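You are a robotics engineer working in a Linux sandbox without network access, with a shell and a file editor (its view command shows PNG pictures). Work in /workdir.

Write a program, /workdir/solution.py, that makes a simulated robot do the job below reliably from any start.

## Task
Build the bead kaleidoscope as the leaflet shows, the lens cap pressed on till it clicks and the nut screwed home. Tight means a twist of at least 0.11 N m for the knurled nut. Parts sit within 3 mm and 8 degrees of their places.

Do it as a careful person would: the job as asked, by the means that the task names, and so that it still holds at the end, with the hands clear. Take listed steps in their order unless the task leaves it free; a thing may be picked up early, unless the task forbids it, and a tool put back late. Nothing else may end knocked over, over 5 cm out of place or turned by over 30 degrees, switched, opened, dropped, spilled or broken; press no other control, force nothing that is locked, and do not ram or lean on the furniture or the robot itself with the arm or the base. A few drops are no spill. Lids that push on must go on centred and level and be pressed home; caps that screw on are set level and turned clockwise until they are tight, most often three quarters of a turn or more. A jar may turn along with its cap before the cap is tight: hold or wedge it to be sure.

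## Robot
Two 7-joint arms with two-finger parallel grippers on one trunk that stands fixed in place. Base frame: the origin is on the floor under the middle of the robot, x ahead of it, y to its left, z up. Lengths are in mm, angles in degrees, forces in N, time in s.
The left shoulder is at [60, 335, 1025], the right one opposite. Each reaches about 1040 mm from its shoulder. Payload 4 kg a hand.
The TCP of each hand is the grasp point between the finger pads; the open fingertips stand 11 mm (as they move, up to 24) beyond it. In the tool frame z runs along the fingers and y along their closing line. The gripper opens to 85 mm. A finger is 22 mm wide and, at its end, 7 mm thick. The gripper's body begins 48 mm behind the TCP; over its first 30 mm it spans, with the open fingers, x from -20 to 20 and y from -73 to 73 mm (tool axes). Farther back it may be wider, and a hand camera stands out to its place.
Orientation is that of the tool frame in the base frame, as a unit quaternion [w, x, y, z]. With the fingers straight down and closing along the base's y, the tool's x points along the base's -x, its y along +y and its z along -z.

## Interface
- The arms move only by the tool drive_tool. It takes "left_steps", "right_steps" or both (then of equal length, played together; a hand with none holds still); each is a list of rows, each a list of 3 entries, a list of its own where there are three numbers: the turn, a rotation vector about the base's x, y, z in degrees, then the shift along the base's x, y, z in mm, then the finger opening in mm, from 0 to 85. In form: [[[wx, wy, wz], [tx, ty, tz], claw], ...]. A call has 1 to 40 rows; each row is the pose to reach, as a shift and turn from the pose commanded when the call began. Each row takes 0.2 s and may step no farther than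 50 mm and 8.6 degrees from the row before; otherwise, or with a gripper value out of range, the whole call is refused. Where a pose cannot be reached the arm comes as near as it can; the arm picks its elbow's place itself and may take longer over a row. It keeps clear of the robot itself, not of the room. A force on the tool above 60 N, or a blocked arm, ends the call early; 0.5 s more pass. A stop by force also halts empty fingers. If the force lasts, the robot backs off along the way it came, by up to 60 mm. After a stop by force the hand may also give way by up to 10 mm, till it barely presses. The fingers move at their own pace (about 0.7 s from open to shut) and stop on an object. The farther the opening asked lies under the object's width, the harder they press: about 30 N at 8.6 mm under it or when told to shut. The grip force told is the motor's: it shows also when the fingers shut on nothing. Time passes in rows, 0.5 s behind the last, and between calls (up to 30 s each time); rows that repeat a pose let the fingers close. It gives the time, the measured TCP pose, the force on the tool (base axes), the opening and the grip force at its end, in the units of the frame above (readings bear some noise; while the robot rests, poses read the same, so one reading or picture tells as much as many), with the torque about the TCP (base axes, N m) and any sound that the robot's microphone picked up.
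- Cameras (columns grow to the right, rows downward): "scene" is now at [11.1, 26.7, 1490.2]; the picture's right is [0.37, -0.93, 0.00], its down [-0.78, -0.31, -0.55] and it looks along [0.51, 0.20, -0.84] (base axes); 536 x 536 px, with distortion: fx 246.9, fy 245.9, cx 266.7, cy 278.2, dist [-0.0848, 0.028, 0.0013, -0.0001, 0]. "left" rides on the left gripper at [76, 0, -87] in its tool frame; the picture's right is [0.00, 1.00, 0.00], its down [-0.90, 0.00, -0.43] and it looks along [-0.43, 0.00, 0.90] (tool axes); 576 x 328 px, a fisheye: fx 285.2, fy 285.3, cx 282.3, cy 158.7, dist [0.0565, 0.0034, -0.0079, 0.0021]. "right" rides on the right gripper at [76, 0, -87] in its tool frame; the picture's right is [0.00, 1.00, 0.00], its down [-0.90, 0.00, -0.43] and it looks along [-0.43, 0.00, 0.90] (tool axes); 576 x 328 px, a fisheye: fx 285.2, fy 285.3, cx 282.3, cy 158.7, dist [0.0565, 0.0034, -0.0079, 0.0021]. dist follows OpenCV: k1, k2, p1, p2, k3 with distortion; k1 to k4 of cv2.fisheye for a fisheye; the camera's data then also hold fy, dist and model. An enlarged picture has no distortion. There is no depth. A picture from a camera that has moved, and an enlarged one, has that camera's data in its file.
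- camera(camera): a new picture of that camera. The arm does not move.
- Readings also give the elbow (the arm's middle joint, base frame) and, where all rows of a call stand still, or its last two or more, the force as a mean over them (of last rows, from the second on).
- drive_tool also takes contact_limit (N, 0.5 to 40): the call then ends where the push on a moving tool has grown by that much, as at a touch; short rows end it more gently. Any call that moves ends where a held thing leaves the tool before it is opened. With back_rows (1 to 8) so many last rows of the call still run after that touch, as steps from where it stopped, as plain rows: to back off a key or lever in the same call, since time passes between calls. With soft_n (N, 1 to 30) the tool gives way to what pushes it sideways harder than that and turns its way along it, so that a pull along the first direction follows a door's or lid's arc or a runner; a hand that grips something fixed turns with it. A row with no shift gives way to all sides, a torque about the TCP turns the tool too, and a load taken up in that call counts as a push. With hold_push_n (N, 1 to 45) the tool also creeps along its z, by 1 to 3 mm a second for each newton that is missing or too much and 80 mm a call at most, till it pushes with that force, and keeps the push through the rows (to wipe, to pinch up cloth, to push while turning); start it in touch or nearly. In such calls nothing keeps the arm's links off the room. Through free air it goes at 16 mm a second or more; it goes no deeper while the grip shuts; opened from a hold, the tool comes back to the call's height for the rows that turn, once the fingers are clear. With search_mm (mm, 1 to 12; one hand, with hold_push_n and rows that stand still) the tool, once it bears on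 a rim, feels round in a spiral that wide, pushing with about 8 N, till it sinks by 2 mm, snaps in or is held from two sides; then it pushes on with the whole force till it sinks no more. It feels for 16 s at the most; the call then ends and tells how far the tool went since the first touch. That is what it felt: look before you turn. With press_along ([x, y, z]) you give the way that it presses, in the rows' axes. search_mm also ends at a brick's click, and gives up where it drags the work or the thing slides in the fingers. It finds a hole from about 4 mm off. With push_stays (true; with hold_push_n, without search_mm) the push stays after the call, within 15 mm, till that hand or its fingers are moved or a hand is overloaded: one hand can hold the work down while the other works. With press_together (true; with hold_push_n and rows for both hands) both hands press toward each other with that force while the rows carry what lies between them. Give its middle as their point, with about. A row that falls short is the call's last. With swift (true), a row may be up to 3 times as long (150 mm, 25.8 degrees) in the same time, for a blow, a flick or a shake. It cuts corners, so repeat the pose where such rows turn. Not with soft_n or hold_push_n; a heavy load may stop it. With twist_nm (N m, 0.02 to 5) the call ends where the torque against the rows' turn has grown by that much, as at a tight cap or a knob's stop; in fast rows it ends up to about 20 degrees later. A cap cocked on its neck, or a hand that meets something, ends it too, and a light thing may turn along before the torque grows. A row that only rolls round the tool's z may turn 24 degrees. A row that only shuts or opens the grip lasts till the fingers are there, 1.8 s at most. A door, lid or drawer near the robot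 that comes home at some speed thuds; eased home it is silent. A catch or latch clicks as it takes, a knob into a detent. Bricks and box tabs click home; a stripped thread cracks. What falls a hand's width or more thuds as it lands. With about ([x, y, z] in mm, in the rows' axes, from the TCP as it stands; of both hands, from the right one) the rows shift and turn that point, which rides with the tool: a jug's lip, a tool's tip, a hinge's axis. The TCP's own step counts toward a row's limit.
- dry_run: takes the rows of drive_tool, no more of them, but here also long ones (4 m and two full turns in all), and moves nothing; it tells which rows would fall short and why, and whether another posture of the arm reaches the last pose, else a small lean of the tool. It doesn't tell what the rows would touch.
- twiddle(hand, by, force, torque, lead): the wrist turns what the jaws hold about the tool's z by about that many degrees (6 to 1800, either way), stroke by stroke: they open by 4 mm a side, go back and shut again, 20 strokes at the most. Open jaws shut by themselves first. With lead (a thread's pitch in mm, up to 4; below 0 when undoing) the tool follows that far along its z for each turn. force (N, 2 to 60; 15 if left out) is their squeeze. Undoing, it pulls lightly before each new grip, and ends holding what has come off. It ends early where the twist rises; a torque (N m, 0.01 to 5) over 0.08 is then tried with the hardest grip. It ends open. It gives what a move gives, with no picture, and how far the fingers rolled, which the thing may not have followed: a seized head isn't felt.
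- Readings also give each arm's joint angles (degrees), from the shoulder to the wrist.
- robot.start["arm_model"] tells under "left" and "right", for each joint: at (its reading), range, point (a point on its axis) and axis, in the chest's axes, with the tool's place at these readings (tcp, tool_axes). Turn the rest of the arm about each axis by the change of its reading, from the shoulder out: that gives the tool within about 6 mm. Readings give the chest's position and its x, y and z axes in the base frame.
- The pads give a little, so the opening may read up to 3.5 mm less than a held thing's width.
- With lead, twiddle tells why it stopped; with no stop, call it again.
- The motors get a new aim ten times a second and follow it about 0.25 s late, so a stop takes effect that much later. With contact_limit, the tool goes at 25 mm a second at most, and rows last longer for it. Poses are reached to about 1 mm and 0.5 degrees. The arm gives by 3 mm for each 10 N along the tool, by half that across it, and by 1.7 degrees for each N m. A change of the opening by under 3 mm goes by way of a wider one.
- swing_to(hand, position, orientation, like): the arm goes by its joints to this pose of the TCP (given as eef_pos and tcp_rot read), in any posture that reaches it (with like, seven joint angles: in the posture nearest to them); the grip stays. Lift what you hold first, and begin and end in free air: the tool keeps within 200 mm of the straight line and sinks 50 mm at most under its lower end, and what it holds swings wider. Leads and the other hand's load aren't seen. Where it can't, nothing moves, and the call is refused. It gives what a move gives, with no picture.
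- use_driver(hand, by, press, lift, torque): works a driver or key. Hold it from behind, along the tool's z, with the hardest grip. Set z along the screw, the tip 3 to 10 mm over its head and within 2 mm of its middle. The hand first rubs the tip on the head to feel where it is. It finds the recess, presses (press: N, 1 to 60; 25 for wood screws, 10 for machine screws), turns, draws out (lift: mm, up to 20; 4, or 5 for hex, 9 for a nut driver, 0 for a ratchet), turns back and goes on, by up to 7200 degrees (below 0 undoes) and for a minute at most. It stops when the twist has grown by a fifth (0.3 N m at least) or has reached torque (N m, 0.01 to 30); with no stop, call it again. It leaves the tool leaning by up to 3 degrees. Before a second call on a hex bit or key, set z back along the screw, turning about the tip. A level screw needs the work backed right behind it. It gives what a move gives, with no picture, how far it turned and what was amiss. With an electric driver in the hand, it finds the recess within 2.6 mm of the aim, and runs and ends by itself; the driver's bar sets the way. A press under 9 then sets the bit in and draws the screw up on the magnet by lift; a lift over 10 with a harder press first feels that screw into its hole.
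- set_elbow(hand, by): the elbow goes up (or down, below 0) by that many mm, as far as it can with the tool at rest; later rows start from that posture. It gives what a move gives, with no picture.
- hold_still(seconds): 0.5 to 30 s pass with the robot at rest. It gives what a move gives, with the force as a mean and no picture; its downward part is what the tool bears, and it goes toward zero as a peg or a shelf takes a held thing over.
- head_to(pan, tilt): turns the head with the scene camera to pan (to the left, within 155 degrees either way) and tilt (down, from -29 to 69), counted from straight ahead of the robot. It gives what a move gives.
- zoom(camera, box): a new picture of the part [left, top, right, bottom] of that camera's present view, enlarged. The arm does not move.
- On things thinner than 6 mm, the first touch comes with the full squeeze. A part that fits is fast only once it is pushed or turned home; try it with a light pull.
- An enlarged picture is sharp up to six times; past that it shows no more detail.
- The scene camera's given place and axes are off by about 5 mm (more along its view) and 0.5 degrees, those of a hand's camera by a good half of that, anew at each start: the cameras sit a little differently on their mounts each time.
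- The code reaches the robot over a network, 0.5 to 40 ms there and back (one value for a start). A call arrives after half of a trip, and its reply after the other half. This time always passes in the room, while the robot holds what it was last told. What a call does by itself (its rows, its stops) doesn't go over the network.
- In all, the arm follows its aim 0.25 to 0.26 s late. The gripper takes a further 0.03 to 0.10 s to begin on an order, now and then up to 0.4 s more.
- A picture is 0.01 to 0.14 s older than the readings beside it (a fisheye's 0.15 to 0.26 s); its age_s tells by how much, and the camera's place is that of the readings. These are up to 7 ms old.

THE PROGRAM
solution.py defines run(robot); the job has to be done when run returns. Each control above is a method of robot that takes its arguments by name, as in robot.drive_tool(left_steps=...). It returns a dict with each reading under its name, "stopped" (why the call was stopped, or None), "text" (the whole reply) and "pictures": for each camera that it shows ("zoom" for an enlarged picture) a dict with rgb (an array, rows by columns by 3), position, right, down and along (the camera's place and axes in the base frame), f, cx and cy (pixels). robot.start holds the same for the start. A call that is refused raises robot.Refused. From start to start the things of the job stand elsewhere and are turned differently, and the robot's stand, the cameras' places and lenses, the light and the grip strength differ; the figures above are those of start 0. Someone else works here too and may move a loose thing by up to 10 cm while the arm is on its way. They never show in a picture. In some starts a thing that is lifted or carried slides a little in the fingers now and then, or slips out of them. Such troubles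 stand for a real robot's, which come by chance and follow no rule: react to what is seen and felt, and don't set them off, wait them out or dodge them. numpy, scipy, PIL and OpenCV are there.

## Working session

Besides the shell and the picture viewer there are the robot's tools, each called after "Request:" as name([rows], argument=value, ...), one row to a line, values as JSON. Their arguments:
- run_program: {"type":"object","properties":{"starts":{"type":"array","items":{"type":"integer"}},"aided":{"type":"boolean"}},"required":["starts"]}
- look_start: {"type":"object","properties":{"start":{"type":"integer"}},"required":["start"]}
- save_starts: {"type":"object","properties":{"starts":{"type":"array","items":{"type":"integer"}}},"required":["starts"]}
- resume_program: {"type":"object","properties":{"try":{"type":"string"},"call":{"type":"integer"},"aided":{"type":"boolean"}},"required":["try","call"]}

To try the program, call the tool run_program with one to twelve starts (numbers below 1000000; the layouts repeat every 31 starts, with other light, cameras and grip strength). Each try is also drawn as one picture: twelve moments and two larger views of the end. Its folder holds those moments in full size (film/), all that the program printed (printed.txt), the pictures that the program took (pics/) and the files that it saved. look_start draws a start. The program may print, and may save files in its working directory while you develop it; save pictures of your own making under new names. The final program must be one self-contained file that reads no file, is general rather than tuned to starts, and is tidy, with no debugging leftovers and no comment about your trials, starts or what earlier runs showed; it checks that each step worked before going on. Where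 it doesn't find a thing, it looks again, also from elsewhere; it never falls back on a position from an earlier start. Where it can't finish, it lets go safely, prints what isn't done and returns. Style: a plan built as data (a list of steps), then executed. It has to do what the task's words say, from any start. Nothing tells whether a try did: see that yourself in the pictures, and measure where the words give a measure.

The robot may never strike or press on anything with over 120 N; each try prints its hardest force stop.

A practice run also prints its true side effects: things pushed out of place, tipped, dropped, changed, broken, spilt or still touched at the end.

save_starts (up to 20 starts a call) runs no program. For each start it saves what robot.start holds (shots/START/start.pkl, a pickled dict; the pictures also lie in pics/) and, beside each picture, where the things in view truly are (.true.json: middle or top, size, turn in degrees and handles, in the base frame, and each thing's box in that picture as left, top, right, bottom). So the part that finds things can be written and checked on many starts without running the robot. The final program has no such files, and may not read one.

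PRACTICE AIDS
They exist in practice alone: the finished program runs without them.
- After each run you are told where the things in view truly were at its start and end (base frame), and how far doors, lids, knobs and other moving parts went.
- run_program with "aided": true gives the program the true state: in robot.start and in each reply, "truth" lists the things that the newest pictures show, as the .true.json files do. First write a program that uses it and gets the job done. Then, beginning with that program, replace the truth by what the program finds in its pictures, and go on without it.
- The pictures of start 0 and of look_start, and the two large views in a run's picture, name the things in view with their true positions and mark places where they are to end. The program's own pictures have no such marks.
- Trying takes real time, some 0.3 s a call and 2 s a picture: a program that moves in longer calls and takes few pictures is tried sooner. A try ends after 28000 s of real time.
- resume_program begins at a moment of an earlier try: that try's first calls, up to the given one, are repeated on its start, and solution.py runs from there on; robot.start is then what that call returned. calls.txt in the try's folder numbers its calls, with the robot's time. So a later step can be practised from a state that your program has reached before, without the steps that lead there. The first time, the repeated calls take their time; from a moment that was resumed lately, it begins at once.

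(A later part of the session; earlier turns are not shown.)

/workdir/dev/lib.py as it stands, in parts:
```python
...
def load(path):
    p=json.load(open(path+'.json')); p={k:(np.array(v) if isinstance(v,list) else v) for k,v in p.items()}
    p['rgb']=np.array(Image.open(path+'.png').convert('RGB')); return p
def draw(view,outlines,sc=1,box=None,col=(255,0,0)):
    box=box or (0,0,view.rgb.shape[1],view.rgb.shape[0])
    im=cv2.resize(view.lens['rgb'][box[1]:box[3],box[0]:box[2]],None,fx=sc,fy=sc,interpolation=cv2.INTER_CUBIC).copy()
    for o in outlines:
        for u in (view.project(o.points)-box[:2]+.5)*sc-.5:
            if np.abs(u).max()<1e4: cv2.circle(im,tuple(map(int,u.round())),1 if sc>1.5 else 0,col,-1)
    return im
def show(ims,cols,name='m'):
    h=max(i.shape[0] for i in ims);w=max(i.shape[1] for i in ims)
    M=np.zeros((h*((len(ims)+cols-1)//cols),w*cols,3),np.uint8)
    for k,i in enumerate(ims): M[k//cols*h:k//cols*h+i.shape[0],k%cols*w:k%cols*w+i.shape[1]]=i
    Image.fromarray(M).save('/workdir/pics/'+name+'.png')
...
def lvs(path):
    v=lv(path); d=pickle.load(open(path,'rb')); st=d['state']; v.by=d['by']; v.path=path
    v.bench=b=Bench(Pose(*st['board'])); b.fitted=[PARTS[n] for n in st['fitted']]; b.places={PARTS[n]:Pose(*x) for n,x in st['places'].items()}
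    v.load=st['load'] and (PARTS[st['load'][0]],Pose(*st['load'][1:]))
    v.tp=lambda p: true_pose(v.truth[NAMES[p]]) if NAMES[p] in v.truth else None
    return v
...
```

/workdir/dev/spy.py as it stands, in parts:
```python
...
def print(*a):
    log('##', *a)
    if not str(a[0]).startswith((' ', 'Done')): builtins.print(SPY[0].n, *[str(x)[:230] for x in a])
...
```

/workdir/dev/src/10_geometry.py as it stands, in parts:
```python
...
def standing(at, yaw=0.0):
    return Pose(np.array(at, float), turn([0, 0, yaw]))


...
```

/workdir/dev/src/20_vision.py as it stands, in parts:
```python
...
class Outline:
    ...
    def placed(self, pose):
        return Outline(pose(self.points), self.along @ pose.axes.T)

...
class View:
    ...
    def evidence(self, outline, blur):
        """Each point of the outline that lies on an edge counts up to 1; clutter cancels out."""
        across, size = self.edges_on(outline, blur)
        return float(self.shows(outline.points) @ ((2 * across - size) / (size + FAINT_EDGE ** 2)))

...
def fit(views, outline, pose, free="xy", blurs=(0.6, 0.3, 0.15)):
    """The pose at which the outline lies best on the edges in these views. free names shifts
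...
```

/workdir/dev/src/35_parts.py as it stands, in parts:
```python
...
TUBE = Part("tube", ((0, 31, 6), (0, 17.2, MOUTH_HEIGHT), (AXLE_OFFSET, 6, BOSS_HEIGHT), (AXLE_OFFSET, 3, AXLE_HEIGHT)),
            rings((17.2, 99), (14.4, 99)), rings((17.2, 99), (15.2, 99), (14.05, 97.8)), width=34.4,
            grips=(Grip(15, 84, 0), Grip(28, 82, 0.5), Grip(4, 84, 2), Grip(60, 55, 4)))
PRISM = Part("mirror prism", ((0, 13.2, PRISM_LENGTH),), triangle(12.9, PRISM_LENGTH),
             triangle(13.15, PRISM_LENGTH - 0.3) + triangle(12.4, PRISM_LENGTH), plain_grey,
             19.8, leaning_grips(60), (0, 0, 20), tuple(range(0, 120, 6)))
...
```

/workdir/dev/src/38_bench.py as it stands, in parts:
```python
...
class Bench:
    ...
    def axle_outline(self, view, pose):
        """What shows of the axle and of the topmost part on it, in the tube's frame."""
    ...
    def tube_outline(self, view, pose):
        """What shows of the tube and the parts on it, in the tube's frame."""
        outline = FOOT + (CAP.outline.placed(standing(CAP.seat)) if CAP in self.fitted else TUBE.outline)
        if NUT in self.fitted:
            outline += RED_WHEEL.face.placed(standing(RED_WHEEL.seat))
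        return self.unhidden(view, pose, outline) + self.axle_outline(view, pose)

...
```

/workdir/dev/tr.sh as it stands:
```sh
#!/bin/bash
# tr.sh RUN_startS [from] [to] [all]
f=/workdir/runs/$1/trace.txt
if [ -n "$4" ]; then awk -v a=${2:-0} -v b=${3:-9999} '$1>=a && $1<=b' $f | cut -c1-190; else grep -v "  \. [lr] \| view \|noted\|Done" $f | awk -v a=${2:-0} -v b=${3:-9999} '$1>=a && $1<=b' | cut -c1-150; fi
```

```bash
cd /workdir/dev; ./tr.sh 013_start0 0 222; echo; ./tr.sh 013_start1 0 112; echo; ./tr.sh 013_start5 0 118; echo; ./tr.sh 013_start6
```

```text
 14   41  192 TUBE [696.  290.5 739.9] 36 (err, ([ 0.5, -0.5,  0.9]), 1, tilt, 0)
 17   44  208 close tube [696.1 291.3 739.9] 36 (err, ([0.7, 0.3, 0.9]), 1, tilt, 0)
 21   54  222 TOOK tube (pitch=15, low=84, cost=0), yaw=(395.7598304863898), opening=50.4) [-25.9   0.  105.4]
 29   64  254 TUBE [657.7 223.2 739.9] 16 (err, ([ 1.5, -0.3,  0.9]), 0, tilt, 0)
 34   75  299 close mirror prism [638.  330.2 739.9] 37 (err, ([-0.1, -0.5,  0.9]), 0, tilt, 0)
 38   80  309 TOOK mirror prism (pitch=36, low=60, cost=0), yaw=(367.3176843934552), opening=35.8) [-44.3  -3.3  74.7]
 41   84  332 load [-44.   -3.2  75. ] moved [0.3 0.1 0.2] [621.4 210.9 914.9] 46 (err, ([ 0.2, -0.3,  0.9]), 0, tilt, 1)
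 41   84  332 seat [656.8 222.4 739.9] match 0.70 [656.8 222.4 739.9] 16 (err, ([ 0.6, -1.1,  0.9]), 0, tilt, 0)
 44   96  357 lowered True height 38.4 (([656.2, 223.2, 777. ]), 166.0, 1) (([656.2, 223.5, 739. ]), 16.0, 0)
 48  100  378 ##    seat mirror prism [-1.8 -0.1  7. ] 0.9910465 True
 48  100  378 SEATED mirror prism True [657.6 223.8 739.9] 16 (err, ([1.4, 0.3, 0.9]), 0, tilt, 0) (([657.2, 223.4, 759. ]), 169.0, 0)
 53  113  424 close lens cap [589.8 393.4 739.9] 0 (err, ([-0.2,  0.4,  0.9]), , tilt, 0)
 57  119  432 TOOK lens cap (pitch=36, low=2, cost=0), yaw=(370.0), opening=57) [-10.5   0.   25.2]
 60  123  455 load [-10.8   0.1  25.1] moved [-0.3  0.1 -0.2] [617.3 212.6 915.2] 6 (err, ([ 0.3, -0.4,  1.2]), , tilt, 0)
 60  123  455 seat [657.2 224.1 739.9] match 0.89 [657.2 224.1 739.9] 16 (err, ([1. , 0.7, 0.9]), 0, tilt, 0)
 64  132  475 lowered True height 92.1 (([657., 224., 831.]), 44.0, 0) (([656.2, 223.5, 739. ]), 16.0, 0)
 70  141  507 ##    seat lens cap [-0.3  0.1  0.2] 0.9145776 True
 70  141  507 SEATED lens cap True [658.1 223.6 739.9] 16 (err, ([0.9, 0.1, 0.9]), 0, tilt, 0) (([657., 224., 830.]), 44.0, 0)
 75  153  549 close spacer collar [710.2 367.6 739.9] 0 (err, ([ 0.2, -0.4,  0.9]), , tilt, 0)
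 79  159  558 TOOK spacer collar (pitch=36, low=2, cost=0), yaw=(360.0), opening=29) [-10.5   0.   27.6]
 82  163  578 load [-10.8  -0.1  27.3] moved [-0.4 -0.1 -0.3] [655.4 223.4 914.8] 15 (err, ([0.4, 0.4, 0.8]), , tilt, 1)
 82  163  579 seat [684.8 231.1 739.9] match 0.66 [657.3 223.3 739.9] 16 (err, ([ 0. , -0.2,  0.9]), 0, tilt, 0)
 85  174  606 lowered True height 97.9 (([685., 231., 837.]), 87.0, 1) (([657.2, 223.5, 739. ]), 15.0, 0)
 89  178  624 ##    seat spacer collar [-3.1  0.1  7.2] 0.565709 True
 91  179  638 ##    seat spacer collar [-4.8  0.2  8.3] 0.49176905 True
 91  179  638 SEATED spacer collar False [657.3 223.3 739.9] 16 (err, ([ 0. , -0.2,  0.9]), 1, tilt, 0) (([685., 231., 837.]), 87.0, 0)
121  220  863 ## put the spacer collar on the axle: the spacer collar is nowhere to be seen
124  224  879 ##    seat spacer collar [-3.4  0.1  8. ] 0.55600995 True
126  225  893 ##    seat spacer collar [-4.1  0.2  7. ] 0.54460096 True
126  225  893 SEATED spacer collar False [657.3 223.3 739.9] 16 (err, ([ 0. , -0.2,  0.9]), 1, tilt, 0) (([685., 231., 837.]), 87.0, 0)
154  261 1104 ## put the spacer collar on the axle: the spacer collar is nowhere to be seen
157  265 1121 ##    seat spacer collar [-3.4  0.1  7.5] 0.5422761 True
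159  266 1135 ##    seat spacer collar [-4.8  0.1  8.4] 0.49804842 True
159  266 1135 SEATED spacer collar False [657.3 223.3 739.9] 16 (err, ([ 0. , -0.2,  0.9]), 1, tilt, 0) (([685., 231., 837.]), 87.0, 0)
189  307 1341 ## put the spacer collar on the axle: the spacer collar is nowhere to be seen
192  311 1356 ##    seat spacer collar [-2.9  0.2  6.2] 0.5606203 True
192  311 1356 SEATED spacer collar True [658.  223.3 739.9] 16 (err, ([ 0.8, -0.2,  0.9]), 1, tilt, 0) (([685., 231., 837.]), 87.0, 0)
197  322 1389 close blue wheel [823.2 212.2 739.9] 0 (err, ([0.2, 0.2, 0.9]), , tilt, 0)
201  328 1394 TOOK blue wheel (pitch=36, low=8, cost=0), yaw=(380.0), opening=34) [-13.8   0.   32. ]
204  332 1412 load [-15.   -0.1  33. ] moved [-1.2 -0.1  1. ] [637.  218.7 913.2] -4 (err, ([-0. , -0.3,  0.2]), , tilt, 0)
204  332 1412 seat None match 0.17 [658.  223.3 739.9] 16 (err, ([ 0.8, -0.2,  0.9]), 1, tilt, 0)

 14   40  189 TUBE [728.  285.7 738.5] -27 (err, ([-0.4, -1.2, -0.5]), 1, tilt, 0)
 17   44  206 close tube [727.4 286.9 738.5] -27 (err, ([-0.9,  0.1, -0.5]), 1, tilt, 0)
 21   54  222 TOOK tube (pitch=15, low=84, cost=0), yaw=(332.61233230778123), opening=50.4) [-25.7   0.  105.6]
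 29   66  256 TUBE [564.7 307.6 738.5] 24 (err, ([-0.6, -1.7, -0.5]), 0, tilt, 0)
 34   76  301 close mirror prism [565.3 421.2 738.5] 95 (err, ([-0.7, -0.2, -0.5]), 0, tilt, 0)
 38   82  311 TOOK mirror prism (pitch=36, low=60, cost=0), yaw=(365.3866197604611), opening=35.8) [-44.2   3.3  74. ]
 41   87  334 load [-46.4   3.3  72.4] moved [-2.2 -0.  -1.6] [527.6 289.7 913.5] 115 (err, ([-2.1, -0.6,  1.5]), 0, tilt, 2)
 41   87  335 seat [563.  308.2 738.5] match 0.77 [563.  308.2 738.5] 24 (err, ([-2.3, -1. , -0.5]), 0, tilt, 0)
 44   99  356 lowered True height 40.7 (([564.7, 309.3, 778. ]), -5.0, 2) (([565.3, 309.2, 739. ]), 24.0, 0)
 48  103  375 ##    seat mirror prism [-0.3  0.8  0.4] 0.93717414 True
 48  103  375 SEATED mirror prism True [565.  308.4 738.5] 24 (err, ([-0.3, -0.9, -0.5]), 0, tilt, 0) (([565.7, 310.3, 759. ]), -5.0, 0)
 53  115  420 ## press the lens cap on till it clicks: the lens cap is not where it was seen
 55  118  423 SEATED lens cap False [565.  308.4 738.5] 24 (err, ([-0.3, -0.9, -0.5]), 0, tilt, 0) (([659., 349., 739.]), -66.0, 0)
 60  133  466 close lens cap [658.6 349.3 738.5] 0 (err, ([-0.4,  0.3, -0.5]), , tilt, 0)
 64  138  475 TOOK lens cap (pitch=36, low=2, cost=0), yaw=(290.0), opening=57) [-11.   -0.   24.2]
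 67  145  501 load [-10.8   0.1  24.4] moved [0.2 0.1 0.1] [528.5 291.  912.8] 94 (err, ([-0.5,  0. , -0.2]), , tilt, 1)
 67  145  502 seat [565.4 308.  738.5] match 0.86 [565.4 308.  738.5] 24 (err, ([ 0.1, -1.3, -0.5]), 0, tilt, 0)
 72  155  520 lowered False height 99.0 (([566., 309., 837.]), 29.0, 1) (([565.3, 309.2, 739. ]), 24.0, 0)
 75  157  538 load [-10.3  -0.1  24.3] moved [ 0.3 -0.2  0.2] [528.3 291.1 913.9] 94 (err, ([-0.7,  0.1, -0.1]), , tilt, 1)
 75  157  538 seat [565.7 308.6 738.5] match 0.86 [565.7 308.6 738.5] 24 (err, ([ 0.3, -0.7, -0.5]), 0, tilt, 0)
 80  167  556 lowered False height 99.0 (([566., 309., 837.]), 29.0, 1) (([565.3, 309.2, 739. ]), 24.0, 0)
 83  169  576 load [-10.5   0.   24.5] moved [-0.   0.1 -0. ] [528.8 291.4 913.7] 94 (err, ([-0.2,  0.4, -0.3]), , tilt, 1)
 83  169  576 seat [565.6 308.6 738.5] match 0.85 [565.6 308.6 738.5] 24 (err, ([ 0.3, -0.6, -0.5]), 0, tilt, 0)
 87  179  595 lowered True height 92.3 (([566., 309., 831.]), 29.0, 1) (([565.3, 309.2, 739. ]), 24.0, 0)
 95  193  633 ##    seat lens cap [-0.4  0.1  1.8] 0.8913605 True
 95  193  633 SEATED lens cap True [565.7 307.7 738.5] 25 (err, ([ 0.4, -0.5, -0.5]), 0, tilt, 0) (([566., 309., 830.]), 32.0, 0)
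100  205  669 close spacer collar [773.  337.9 738.5] 0 (err, ([-1. , -0.1, -0.5]), , tilt, 0)
104  210  679 TOOK spacer collar (pitch=36, low=2, cost=0), yaw=(360.0), opening=29) [-10.4   0.   27.2]
105  213  682 ## put the spacer collar on the axle: the left hand did not get through (stopped in row 7 (left hand): the held thing left the tool; the
108  217  698 ##    seat spacer collar [ 1.5  3.5 -1.7] 0.38971686 False
110  218  711 ##    seat spacer collar [ -3.8   9.6 -50.7] 0.42658415 False
110  218  711 SEATED spacer collar False [565.7 307.7 738.5] 25 (err, ([ 0.4, -0.5, -0.5]), 0, tilt, 0) (([679., 343., 736.]), 125.0, 90)

 14   39  192 TUBE [680.7 401.1 739. ] 121 (err, ([ 0.7, -0.3, -0. ]), 0, tilt, 0)
 17   44  213 close tube [680.8 401.5 739. ] 121 (err, ([ 0.9,  0.1, -0. ]), 0, tilt, 0)
 21   54  227 TOOK tube (pitch=15, low=84, cost=0), yaw=(470.51537095285306), opening=50.4) [-25.5   0.  106. ]
 31   70  273 TUBE [633.9 363.2 739. ] 28 (err, ([ 0.6,  0.1, -0. ]), 1, tilt, 0)
 36   82  319 close mirror prism [592.3 525.5 739. ] 92 (err, ([-0.7,  0. , -0. ]), -1, tilt, 0)
 40   88  329 TOOK mirror prism (pitch=36, low=60, cost=0), yaw=(362.3115942775332), opening=35.8) [-45.1   3.3  73.5]
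 43   93  352 load [-44.7   3.2  73.7] moved [ 0.4 -0.1  0.3] [603.1 344.8 912.6] 117 (err, ([0.4, 0.6, 0.6]), -1, tilt, 1)
 43   93  353 seat [633.7 363.2 739. ] match 0.83 [633.7 363.2 739. ] 28 (err, ([ 0.3,  0. , -0. ]), 1, tilt, 0)
 46  105  378 lowered True height 39.7 (([633.7, 362.1, 779. ]), -2.0, 1) (([633.4, 363.1, 739. ]), 28.0, 0)
 50  109  400 ##    seat mirror prism [-0.8  0.7  5.6] 0.99270225 True
 50  109  400 SEATED mirror prism True [633.8 363.1 739. ] 28 (err, ([ 0.4, -0.1, -0. ]), 0, tilt, 0) (([633.7, 363.7, 759. ]), 6.0, 0)
 56  122  446 close lens cap [602.1 238.7 739. ] 0 (err, ([-0.9,  0.7, -0. ]), , tilt, 0)
 60  128  452 TOOK lens cap (pitch=36, low=2, cost=0), yaw=(390.0), opening=57) [-9.5 -0.  24.9]
 64  132  475 load [-9.7 -0.1 24.7] moved [-0.1 -0.1 -0.1] [596.6 344.8 914.4] -2 (err, ([-0.4, -0.2, -0.6]), , tilt, 0)
 64  132  475 seat [633.4 363.7 739. ] match 0.87 [633.4 363.7 739. ] 28 (err, ([ 0. ,  0.6, -0. ]), 0, tilt, 0)
 69  143  497 lowered True height 91.9 (([633., 364., 831.]), 175.0, 0) (([633.4, 363.2, 739. ]), 27.0, 0)
 75  152  531 ##    seat lens cap [ 0.   0.  -0.9] 0.9248412 True
 75  152  531 SEATED lens cap True [631.  364.3 739. ] 28 (err, ([ 0.6, -0.9, -0. ]), 1, tilt, 0) (([631., 365., 830.]), 175.0, 0)
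 80  164  571 close spacer collar [626.9 499.1 739. ] 0 (err, ([-0.1,  0.1, -0. ]), , tilt, 0)
 84  170  580 TOOK spacer collar (pitch=36, low=6, cost=2), yaw=(410.0), opening=29) [-13.5   0.   30.5]
 87  174  597 load [-13.8   0.1  30.3] moved [-0.2  0.1 -0.2] [630.4 365.6 915.6] -23 (err, ([-0.6, -0.4, -0.4]), , tilt, 1)
 87  174  597 seat [655.9 377.7 739. ] match 0.71 [630.5 364.5 739. ] 28 (err, ([ 0.2, -0.6, -0. ]), 1, tilt, 0)
 90  185  621 lowered True height 98.0 (([656., 379., 837.]), -47.0, 1) (([631.4, 365.1, 739. ]), 29.0, 0)
 95  190  641 ##    seat spacer collar [-1.6  0.3  1.9] 0.5804693 True
 95  190  641 SEATED spacer collar True [631.7 364.7 739. ] 30 (err, ([ 0.4, -0.4, -0. ]), 1, tilt, 0) (([656., 380., 837.]), -47.0, 0)
101  203  683 ## put the blue wheel on the axle: the blue wheel is not where it was seen
103  206  686 SEATED blue wheel False [631.7 364.7 739. ] 30 (err, ([ 0.4, -0.4, -0. ]), 1, tilt, 0) (([797., 179., 739.]), -43.0, 0)
108  218  729 close blue wheel [796.5 179.5 739. ] 0 (err, ([-0.5,  0.5, -0. ]), , tilt, 0)
112  223  736 TOOK blue wheel (pitch=36, low=8, cost=0), yaw=(350.0), opening=34) [-12.2   0.   32.8]
116  229  758 load [-12.    0.1  32.9] moved [0.2 0.1 0.1] [612.9 354.6 914.6] 40 (err, ([-0.1, -0.4,  0.6]), , tilt, 0)
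116  229  758 seat None match 0.22 [631.7 364.7 739. ] 30 (err, ([ 0.4, -0.4, -0. ]), 1, tilt, 0)

 14   42  194 TUBE [585.5 350.7 740.3] 149 (err, ([-0. , -0.3,  1.3]), 1, tilt, 0)
 17   47  216 close tube [585.3 351.4 740.3] 149 (err, ([-0.3,  0.4,  1.3]), 1, tilt, 0)
 21   57  230 TOOK tube (pitch=15, low=84, cost=0), yaw=(468.65134013244904), opening=50.4) [-25.9   0.  105.6]
 29   73  274 TUBE [589.2 289.2 740.3] 24 (err, ([-0.1,  1. ,  1.3]), 0, tilt, 0)
 34   84  321 close mirror prism [460.8 327.7 731.3] 112 (err, ([0.7, 0.1, 1.3]), 0, tilt, 0)
 38   90  328 TOOK mirror prism (pitch=25, low=60, cost=1), yaw=(382.14351816746375), opening=35.8) [-32.9   3.3  80.7]
 41   94  352 load [-32.8   3.1  80.8] moved [ 0.1 -0.2  0. ] [554.9 275.  915.8] 114 (err, ([-0. ,  0.4,  1.8]), 0, tilt, 1)
 41   94  352 seat [589.1 290.  740.3] match 0.83 [589.1 290.  740.3] 24 (err, ([-0.2,  1.7,  1.3]), 0, tilt, 0)
 44  106  377 lowered True height 38.0 (([589. , 289.6, 777. ]), -127.0, 1) (([589.3, 289.2, 739. ]), 24.0, 0)
 48  110  398 ##    seat mirror prism [2.2 1.2 6.4] 0.9822983 True
 48  110  398 SEATED mirror prism True [588.6 288.9 740.3] 175 (err, ([-0.7, -0.3,  1.3]), 151, tilt, 0) (([588.8, 288.8, 759. ]), -123.0, 0)
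 53  122  444 close lens cap [672.  455.6 740.3] 0 (err, ([0. , 1.6, 1.3]), , tilt, 0)
 57  128  452 TOOK lens cap (pitch=36, low=2, cost=0), yaw=(390.0), opening=57) [-11.4  -0.   24.7]
 60  133  479 load [-11.4  -0.4  24.7] moved [ 0.  -0.4  0. ] [584.5 248.2 914.6] 55 (err, ([-0.5,  0.2,  1.6]), , tilt, 1)
 60  133  479 seat [588.5 289.1 740.3] match 0.85 [588.5 289.1 740.3] 175 (err, ([-0.8, -0.2,  1.3]), 151, tilt, 0)
 65  140  501 lowered False height 144.5 (([590., 289., 883.]), -16.0, 1) (([589.3, 289.2, 739. ]), 24.0, 0)
 68  143  520 load [-11.4  -0.1  24.7] moved [-0.   0.3 -0. ] [583.5 249.5 914.1] 55 (err, ([-0.5,  0.5,  1.1]), , tilt, 1)
 68  143  520 seat [588.7 289.2 740.3] match 0.86 [588.7 289.2 740.3] 175 (err, ([-0.6, -0.1,  1.3]), 151, tilt, 0)
 73  150  541 lowered False height 143.6 (([588., 288., 882.]), -17.0, 1) (([589.3, 289.2, 739. ]), 24.0, 0)
 76  152  560 load [-12.3  -0.1  25.9] moved [-0.9  0.   1.2] [584.7 249.  912.3] 55 (err, ([-0.3,  0. ,  0.3]), , tilt, 1)
 76  152  560 seat [588.9 289.2 740.3] match 0.85 [588.9 289.2 740.3] 175 (err, ([-0.4, -0.1,  1.3]), 151, tilt, 0)
 81  160  584 lowered False height 142.1 (([590., 289., 879.]), -18.0, 0) (([589.3, 289.2, 739. ]), 24.0, 0)
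 81  160  584 ## press the lens cap on till it clicks: the lens cap does not go into place
 89  176  612 SEATED lens cap False [588.9 289.2 740.3] 175 (err, ([-0.4, -0.1,  1.3]), 151, tilt, 0) (([598., 416., 739.]), -94.0, 0)
 94  187  653 close lens cap [597.9 416.2 740.3] 0 (err, ([-0.1,  0.2,  1.3]), , tilt, 0)
 98  193  660 TOOK lens cap (pitch=36, low=2, cost=0), yaw=(380.0), opening=57) [-10.2   0.   25.2]
 99  195  663 ## press the lens cap on till it clicks: the left hand did not get through (stopped in row 5 (left hand): the held thing left the tool; 
106  201  698 SEATED lens cap False [588.9 289.2 740.3] 175 (err, ([-0.4, -0.1,  1.3]), 151, tilt, 0) (([594., 412., 739.]), -93.0, 0)
113  215  754 close lens cap [593.9 412.5 740.3] 0 (err, ([-0.1,  0.5,  1.3]), , tilt, 0)
117  221  762 TOOK lens cap (pitch=36, low=2, cost=0), yaw=(380.0), opening=57) [-10.3   0.   27. ]
120  227  786 load [-11.    0.   28.3] moved [-0.7  0.   1.3] [584.7 248.6 915.1] 65 (err, ([-0.3,  0.6,  0.1]), , tilt, 0)
120  227  786 seat [587.8 288.2 740.3] match 0.69 [587.8 288.2 740.3] 175 (err, ([-1.5, -1. ,  1.3]), 151, tilt, 0)
125  240  812 lowered False height 99.0 (([588., 287., 839.]), -28.0, 0) (([591.4, 289.1, 739. ]), 28.0, 0)
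128  242  828 load [-10.3   0.3  27.8] moved [0.2 0.3 0.1] [582.8 247.7 915.6] 65 (err, ([-0.2,  0.7,  0.6]), , tilt, 0)
128  242  828 seat [591.3 289.3 740.3] match 0.87 [591.3 289.3 740.3] 175 (err, ([-0.1,  0.1,  1.3]), 147, tilt, 0)
133  250  844 lowered False height 139.4 (([591., 289., 879.]), -28.0, 1) (([591.4, 289.1, 739. ]), 28.0, 0)
136  252  864 load [-10.3   0.5  27.8] moved [-0.   0.2 -0. ] [588.8 249.  913.9] 65 (err, ([-0.2,  0. ,  0.9]), , tilt, 1)
136  252  864 seat [591.5 289.3 740.3] match 0.85 [591.5 289.3 740.3] 175 (err, ([0.2, 0.2, 1.3]), 147, tilt, 0)
141  265  891 lowered True height 91.6 (([592., 290., 831.]), -28.0, 0) (([591.4, 290. , 739. ]), 33.0, 0)
149  279  943 SEATED lens cap False [591.5 289.3 740.3] 175 (err, ([0.1, 0.3, 1.3]), 142, tilt, 0) (([592., 290., 830.]), -21.0, 0)
157  290 1006 ## press the lens cap on till it clicks: there is no room to take hold of the lens cap
158  292 1008 SEATED lens cap False [591.5 289.3 740.3] 175 (err, ([0.1, 0.3, 1.3]), 142, tilt, 0) (([592., 290., 830.]), -21.0, 0)
160  293 1022 ## press the lens cap on till it clicks: there is no room to take hold of the lens cap
161  296 1024 SEATED lens cap False [591.5 289.3 740.3] 175 (err, ([0.1, 0.3, 1.3]), 142, tilt, 0) (([592., 290., 830.]), -21.0, 0)
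161  296 1024 ## Not done: press the lens cap on till it clicks; put the spacer collar on the axle; put the blue wheel on the axle; put the red wheel 
```

```bash
cd /workdir/dev; cat > t1.py <<'EOF'
from lib import *
ims=[]
def get(run,call):
    return [lvs(f) for f in sorted(glob.glob(f'/workdir/runs/{run}/view*.pkl')) if pickle.load(open(f,'rb'))['call']==call][0]
if __name__=='__main__':
  for run,call in [('013_start6',48),('013_start0',89),('013_start0',204),('013_start5',118),('013_start0',206),('013_start1',114)]:
    try: v=get(run,call)
    except IndexError: print('none',run,call); continue
    t=v.tp(TUBE); im=draw(v,[v.bench.tube_outline(v,t).placed(t)]); im[v.clear==0]//=2
    ims.append(cv2.resize(im,(430,430),interpolation=cv2.INTER_AREA)); print(run,call,v.by)
  show(ims,3)
EOF
python3 t1.py; ./tr.sh 013_start1 67 92 all | grep " \. " | cut -c1-130
```

```text
013_start6 48 look_at_tube
013_start0 89 look_at_tube
013_start0 204 line_up
013_start5 118 overlook
013_start0 206 overlook
013_start1 114 overlook
 68  147  504  . l 5 [560.6, 305.3, 937.1] F [0.2, 0.4, -0.2] Tz -0.02 w 41.7 j [ 54  25  51 120   6  13 -41]  
 69  150  509  . l 4 (conta, 3) [560.6, 306.2, 873.3] F [0.3, 0.2, 0.0] Tz 0.01 w 41.7 j [ 48  33  44 124   2   2 -42]  
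 70  153  513  . l 14 (conta, 3.0) [560.5, 306.1, 863.5] F [-0.6, 0.1, -0.2] Tz 0.02 w 41.7 j [ 47  34  43 125   2   0 -42] in row
 71  154  518  . l 8 (conta, 3.0) [560.7, 306.0, 863.6] F [-0.6, 0.9, -0.2] Tz -0.03 w 41.7 j [ 47  34  43 125   2   0 -42] in row
 72  155  520  . l 8 (conta, 3.0) [560.5, 306.2, 863.3] F [-0.4, 0.4, -0.3] Tz 0.01 w 41.7 j [ 47  34  43 125   2   0 -42] in row 
 73  156  523  . l 4 [560.4, 305.5, 944.2] F [-0.5, 0.3, -0.7] Tz 0.04 w 41.7 j [ 56  24  52 120   5  15 -40]  
 74  157  524  . l 3 [522.9, 288.5, 939.7] F [-0.3, 0.0, -0.4] Tz 0.01 w 41.7 j [ 67  23  60 125   7  14 -45]  
 76  159  540  . l 5 [560.4, 305.1, 937.6] F [-0.1, 0.3, 0.1] Tz 0.02 w 41.7 j [ 55  25  51 120   5  13 -40]  
 77  162  545  . l 4 (conta, 3) [559.9, 305.8, 873.5] F [1.1, -0.5, -0.9] Tz 0.0 w 41.7 j [ 48  33  44 124   2   2 -41]  
 78  165  551  . l 14 (conta, 3.0) [560.4, 305.8, 863.7] F [0.3, 0.8, 0.3] Tz -0.01 w 41.7 j [ 47  34  43 125   1   0 -41] in row 
 79  166  554  . l 8 (conta, 3.0) [560.4, 305.8, 863.6] F [0.3, -0.1, 0.8] Tz 0.01 w 41.7 j [ 47  34  43 125   1   0 -41] in row 2
 80  167  556  . l 8 (conta, 3.0) [560.4, 306.0, 863.5] F [0.2, 0.3, 0.5] Tz 0.01 w 41.7 j [ 47  34  43 125   1   0 -41] in row 3 
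 81  168  559  . l 4 [560.2, 304.9, 942.8] F [0.1, -0.1, 0.3] Tz 0.0 w 41.7 j [ 56  24  52 120   4  14 -40]  
 82  169  562  . l 3 [523.3, 288.9, 939.7] F [0.0, 0.6, -0.6] Tz -0.02 w 41.7 j [ 67  24  60 125   6  14 -44]  
 84  171  579  . l 5 [560.9, 305.9, 937.5] F [0.3, -0.5, 0.2] Tz 0.0 w 41.7 j [ 55  25  51 120   4  13 -40]  
 85  175  586  . l 4 (conta, 3) [560.4, 307.0, 873.4] F [-1.1, -0.5, -0.2] Tz 0.03 w 41.7 j [ 48  33  44 124   1   1 -40]  
 86  177  590  . l 14 (conta, 3.0) [560.2, 306.1, 863.0] F [-0.4, -0.1, -0.5] Tz 0.0 w 41.7 j [ 47  34  43 125   0   0 -41] in row
 87  179  595  . l 8 (conta, 3.0) [559.8, 306.1, 856.8] F [-0.3, 0.6, 0.9] Tz 0.01 w 41.7 j [ 46  35  42 125   0  -2 -41] in row 7
 88  185  608  . l 26 (conta, 17) [560.9, 306.3, 843.9] F [-1.9, 2.6, 10.7] Tz 0.05 w 41.2 j [ 46  37  41 126   0  -4 -41]  snap
 89  186  613  . l 2 [561.0, 306.0, 844.0] F [-0.7, 1.7, 0.8] Tz 0.01 w 41.2 j [ 46  37  41 126  -1  -4 -41]  
 90  187  614  . l 2 [560.9, 306.0, 844.0] F [0.6, 0.4, -0.8] Tz 0.03 w 53.3 j [ 46  37  41 126  -1  -4 -41]  
 91  188  616  . l 5 [560.8, 305.9, 940.3] F [0.3, -0.4, 0.1] Tz 0.02 w 53.3 j [ 56  25  53 120   3  13 -38]  
 92  190  617  . l 4 [497.8, 273.8, 947.4] F [0.0, 0.2, 0.0] Tz 0.0 w 85.0 j [ 64  20  55 118   1  31 -43]  
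```

View /workdir/pics/m.png

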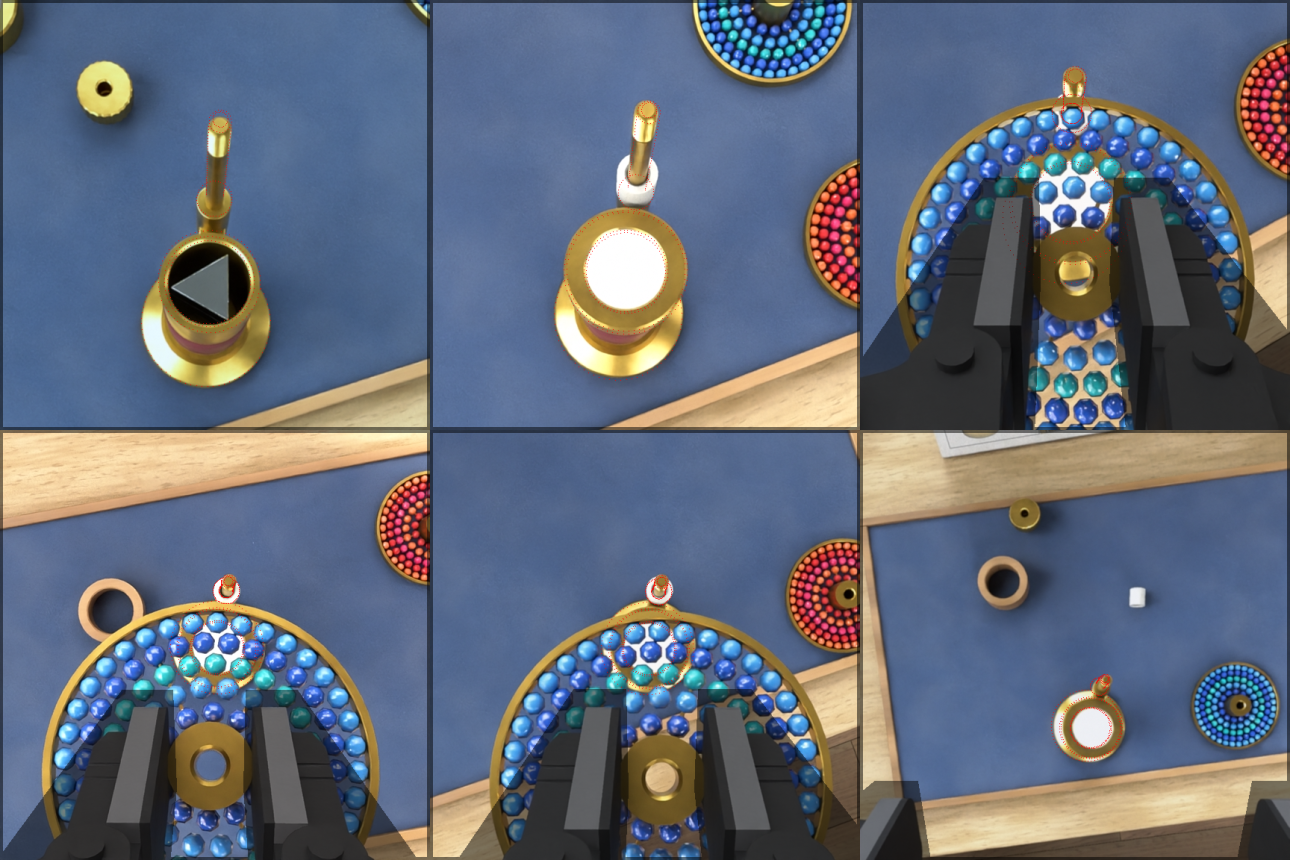

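```bash
cd /workdir/dev; grep -h -B1 "conta, 17" /workdir/runs/013_start*/trace.txt | grep " \. \|lowered" | cut -c1-130; grep -h -B2 "conta, 17" /workdir/runs/013_start*/trace.txt | grep "conta, 3" | cut -c1-90;  cat > t4.py <<'EOF'
from lib import *
from t1 import get
v=get('013_start6',48); b=v.bench; b.fitted.append(PRISM); t=v.tp(TUBE)
pose=fit([v],TUBE.face,standing([*t.at[:2],b.board.at[2]]),'xy',(0.6,)); print(pose.at,t.at,t.yaw)
for bl in (0.8,1.2):
  e=np.array([v.evidence(b.axle_outline(v,standing(pose.at,y)).placed(standing(pose.at,y)),bl) for y in range(0,360,3)])
  print(np.round(e).astype(int))
print(pickle.load(open('/workdir/shots/0/start.pkl','rb'))['arm_model']['left'])
EOF
python3 t4.py
```

```text
 64  132  475 lowered True height 92.1 (([657., 224., 831.]), 44.0, 0) (([656.2, 223.5, 739. ]), 16.0, 0)
 65  136  484  . l 26 (conta, 17) [651.5, 222.1, 857.3] F [-2.0, 0.5, 1.0] Tz -0.01 w 41.5 j [ 35  38  22 106  42  11 -77] in row 
 87  179  595 lowered True height 92.3 (([566., 309., 831.]), 29.0, 1) (([565.3, 309.2, 739. ]), 24.0, 0)
 88  185  608  . l 26 (conta, 17) [560.9, 306.3, 843.9] F [-1.9, 2.6, 10.7] Tz 0.05 w 41.2 j [ 46  37  41 126   0  -4 -41]  snap
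 69  143  497 lowered True height 91.9 (([633., 364., 831.]), 175.0, 0) (([633.4, 363.2, 739. ]), 27.0, 0)
 70  147  506  . l 26 (conta, 17) [627.1, 360.2, 854.2] F [1.8, -1.2, -1.1] Tz 0.02 w 41.8 j [ 27  37  28 114  60   5 -96] in row 
141  265  891 lowered True height 91.6 (([592., 290., 831.]), -28.0, 0) (([591.4, 290. , 739. ]), 33.0, 0)
142  271  908  . l 26 (conta, 17) [591.3, 280.3, 850.2] F [-0.9, 0.9, 14.6] Tz -0.01 w 40.7 j [  26   50    3   79   35   69 -126]
 64  132  475  . l 8 (conta, 3.0) [651.6, 222.5, 858.7] F [0.1, 0.6, -0.2] Tz 0.0 w 41.5 j
 87  179  595  . l 8 (conta, 3.0) [559.8, 306.1, 856.8] F [-0.3, 0.6, 0.9] Tz 0.01 w 41.7 
 69  143  497  . l 8 (conta, 3.0) [626.9, 360.3, 856.5] F [0.6, -0.4, 1.1] Tz 0.01 w 41.8 
141  265  891  . l 7 (conta, 3.0) [590.9, 282.3, 860.4] F [0.5, 1.0, 0.6] Tz -0.02 w 41.4 
[589.15 288.86 740.32] [589.31 289.25 739.  ] 24.000000000000004
[  4   3   3   9  24  25  -4  29  69  55   2  14  22  19   3   0   3   5   1   0   4   5   0  -1  -2  -1   1   1   1   2   1   0  -2  -1   0   3   3   1  -1  -1   0   1
   2   1  -1  -5  -9 -11 -11  -8   0   7  11  10   3   9  34  63  88  84  57  26  20  14   9   6   2   3 -12 -23  -8 -11 -22 -19 -12   7  38  35   9  -2   2  12  17  20
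  13   4   0   1   3   2   6   5   2   0  -3  -6  -9  -8  -8  -7  -5  -5  -4  -3  -1   3   3   3   2  -1  -1   1   0  -2  -2  -1  -2   1   2   5]
[  3   5   6  20  22  19   2  40  64  59  24  12  17  20  12   1   4   3   2   1   4   2  -4  -4  -2  -1   0   1   1   1   2   0  -2  -2   0   3   4   2  -1  -1  -1  -1
  -1  -2  -5  -8 -10 -12 -13  -8   1   8  16  18  13  19  40  62  81  77  63  47  30  24  18   5   3  15  -2 -26 -15 -13 -18 -18  -4  21  36  27   9  -1   7  19  28  28
  19   7   2   4   8   8   6   3  -2  -5  -8 -11 -13 -13 -13 -12  -9  -8  -7  -6  -3   2   4   6   4   0  -1   1  -1  -3  -4  -3  -2   2   6   6]
{'at': [0.54, 9.72, 31.82, 84.69, -5.12, 87.05, -148.82], 'range': [[-175.0, 175.0], [-126.0, 126.0], [-175.0, 175.0], [2.0, 145.0], [-175.0, 175.0], [-117.0, 117.0], [-175.0, 175.0]], 'point': [[60.0, 330.0, -128.4], [60.1, 335.4, 0.0], [95.6, 341.4, 207.4], [134.4, 335.6, 414.1], [315.8, 437.9, 402.8], [406.4, 492.5, 397.4], [406.5, 492.4, 229.9]], 'axis': [[0.0, 0.0, -1.0], [0.0095, 1.0, 0.0], [0.1689, -0.0016, 0.9856], [-0.5116, 0.8546, 0.089], [0.8545, 0.5169, -0.0516], [-0.5176, 0.8556, -0.0001], [0.0, -0.0001, -1.0]], 'slides': [False, False, False, False, False, False, False], 'tcp': [406.5, 492.3, 87.9], 'tool_axes': [[-1.0, 0.0002, 0.0], [0.0002, 1.0, -0.0001], [0.0, -0.0001, -1.0]]}
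```

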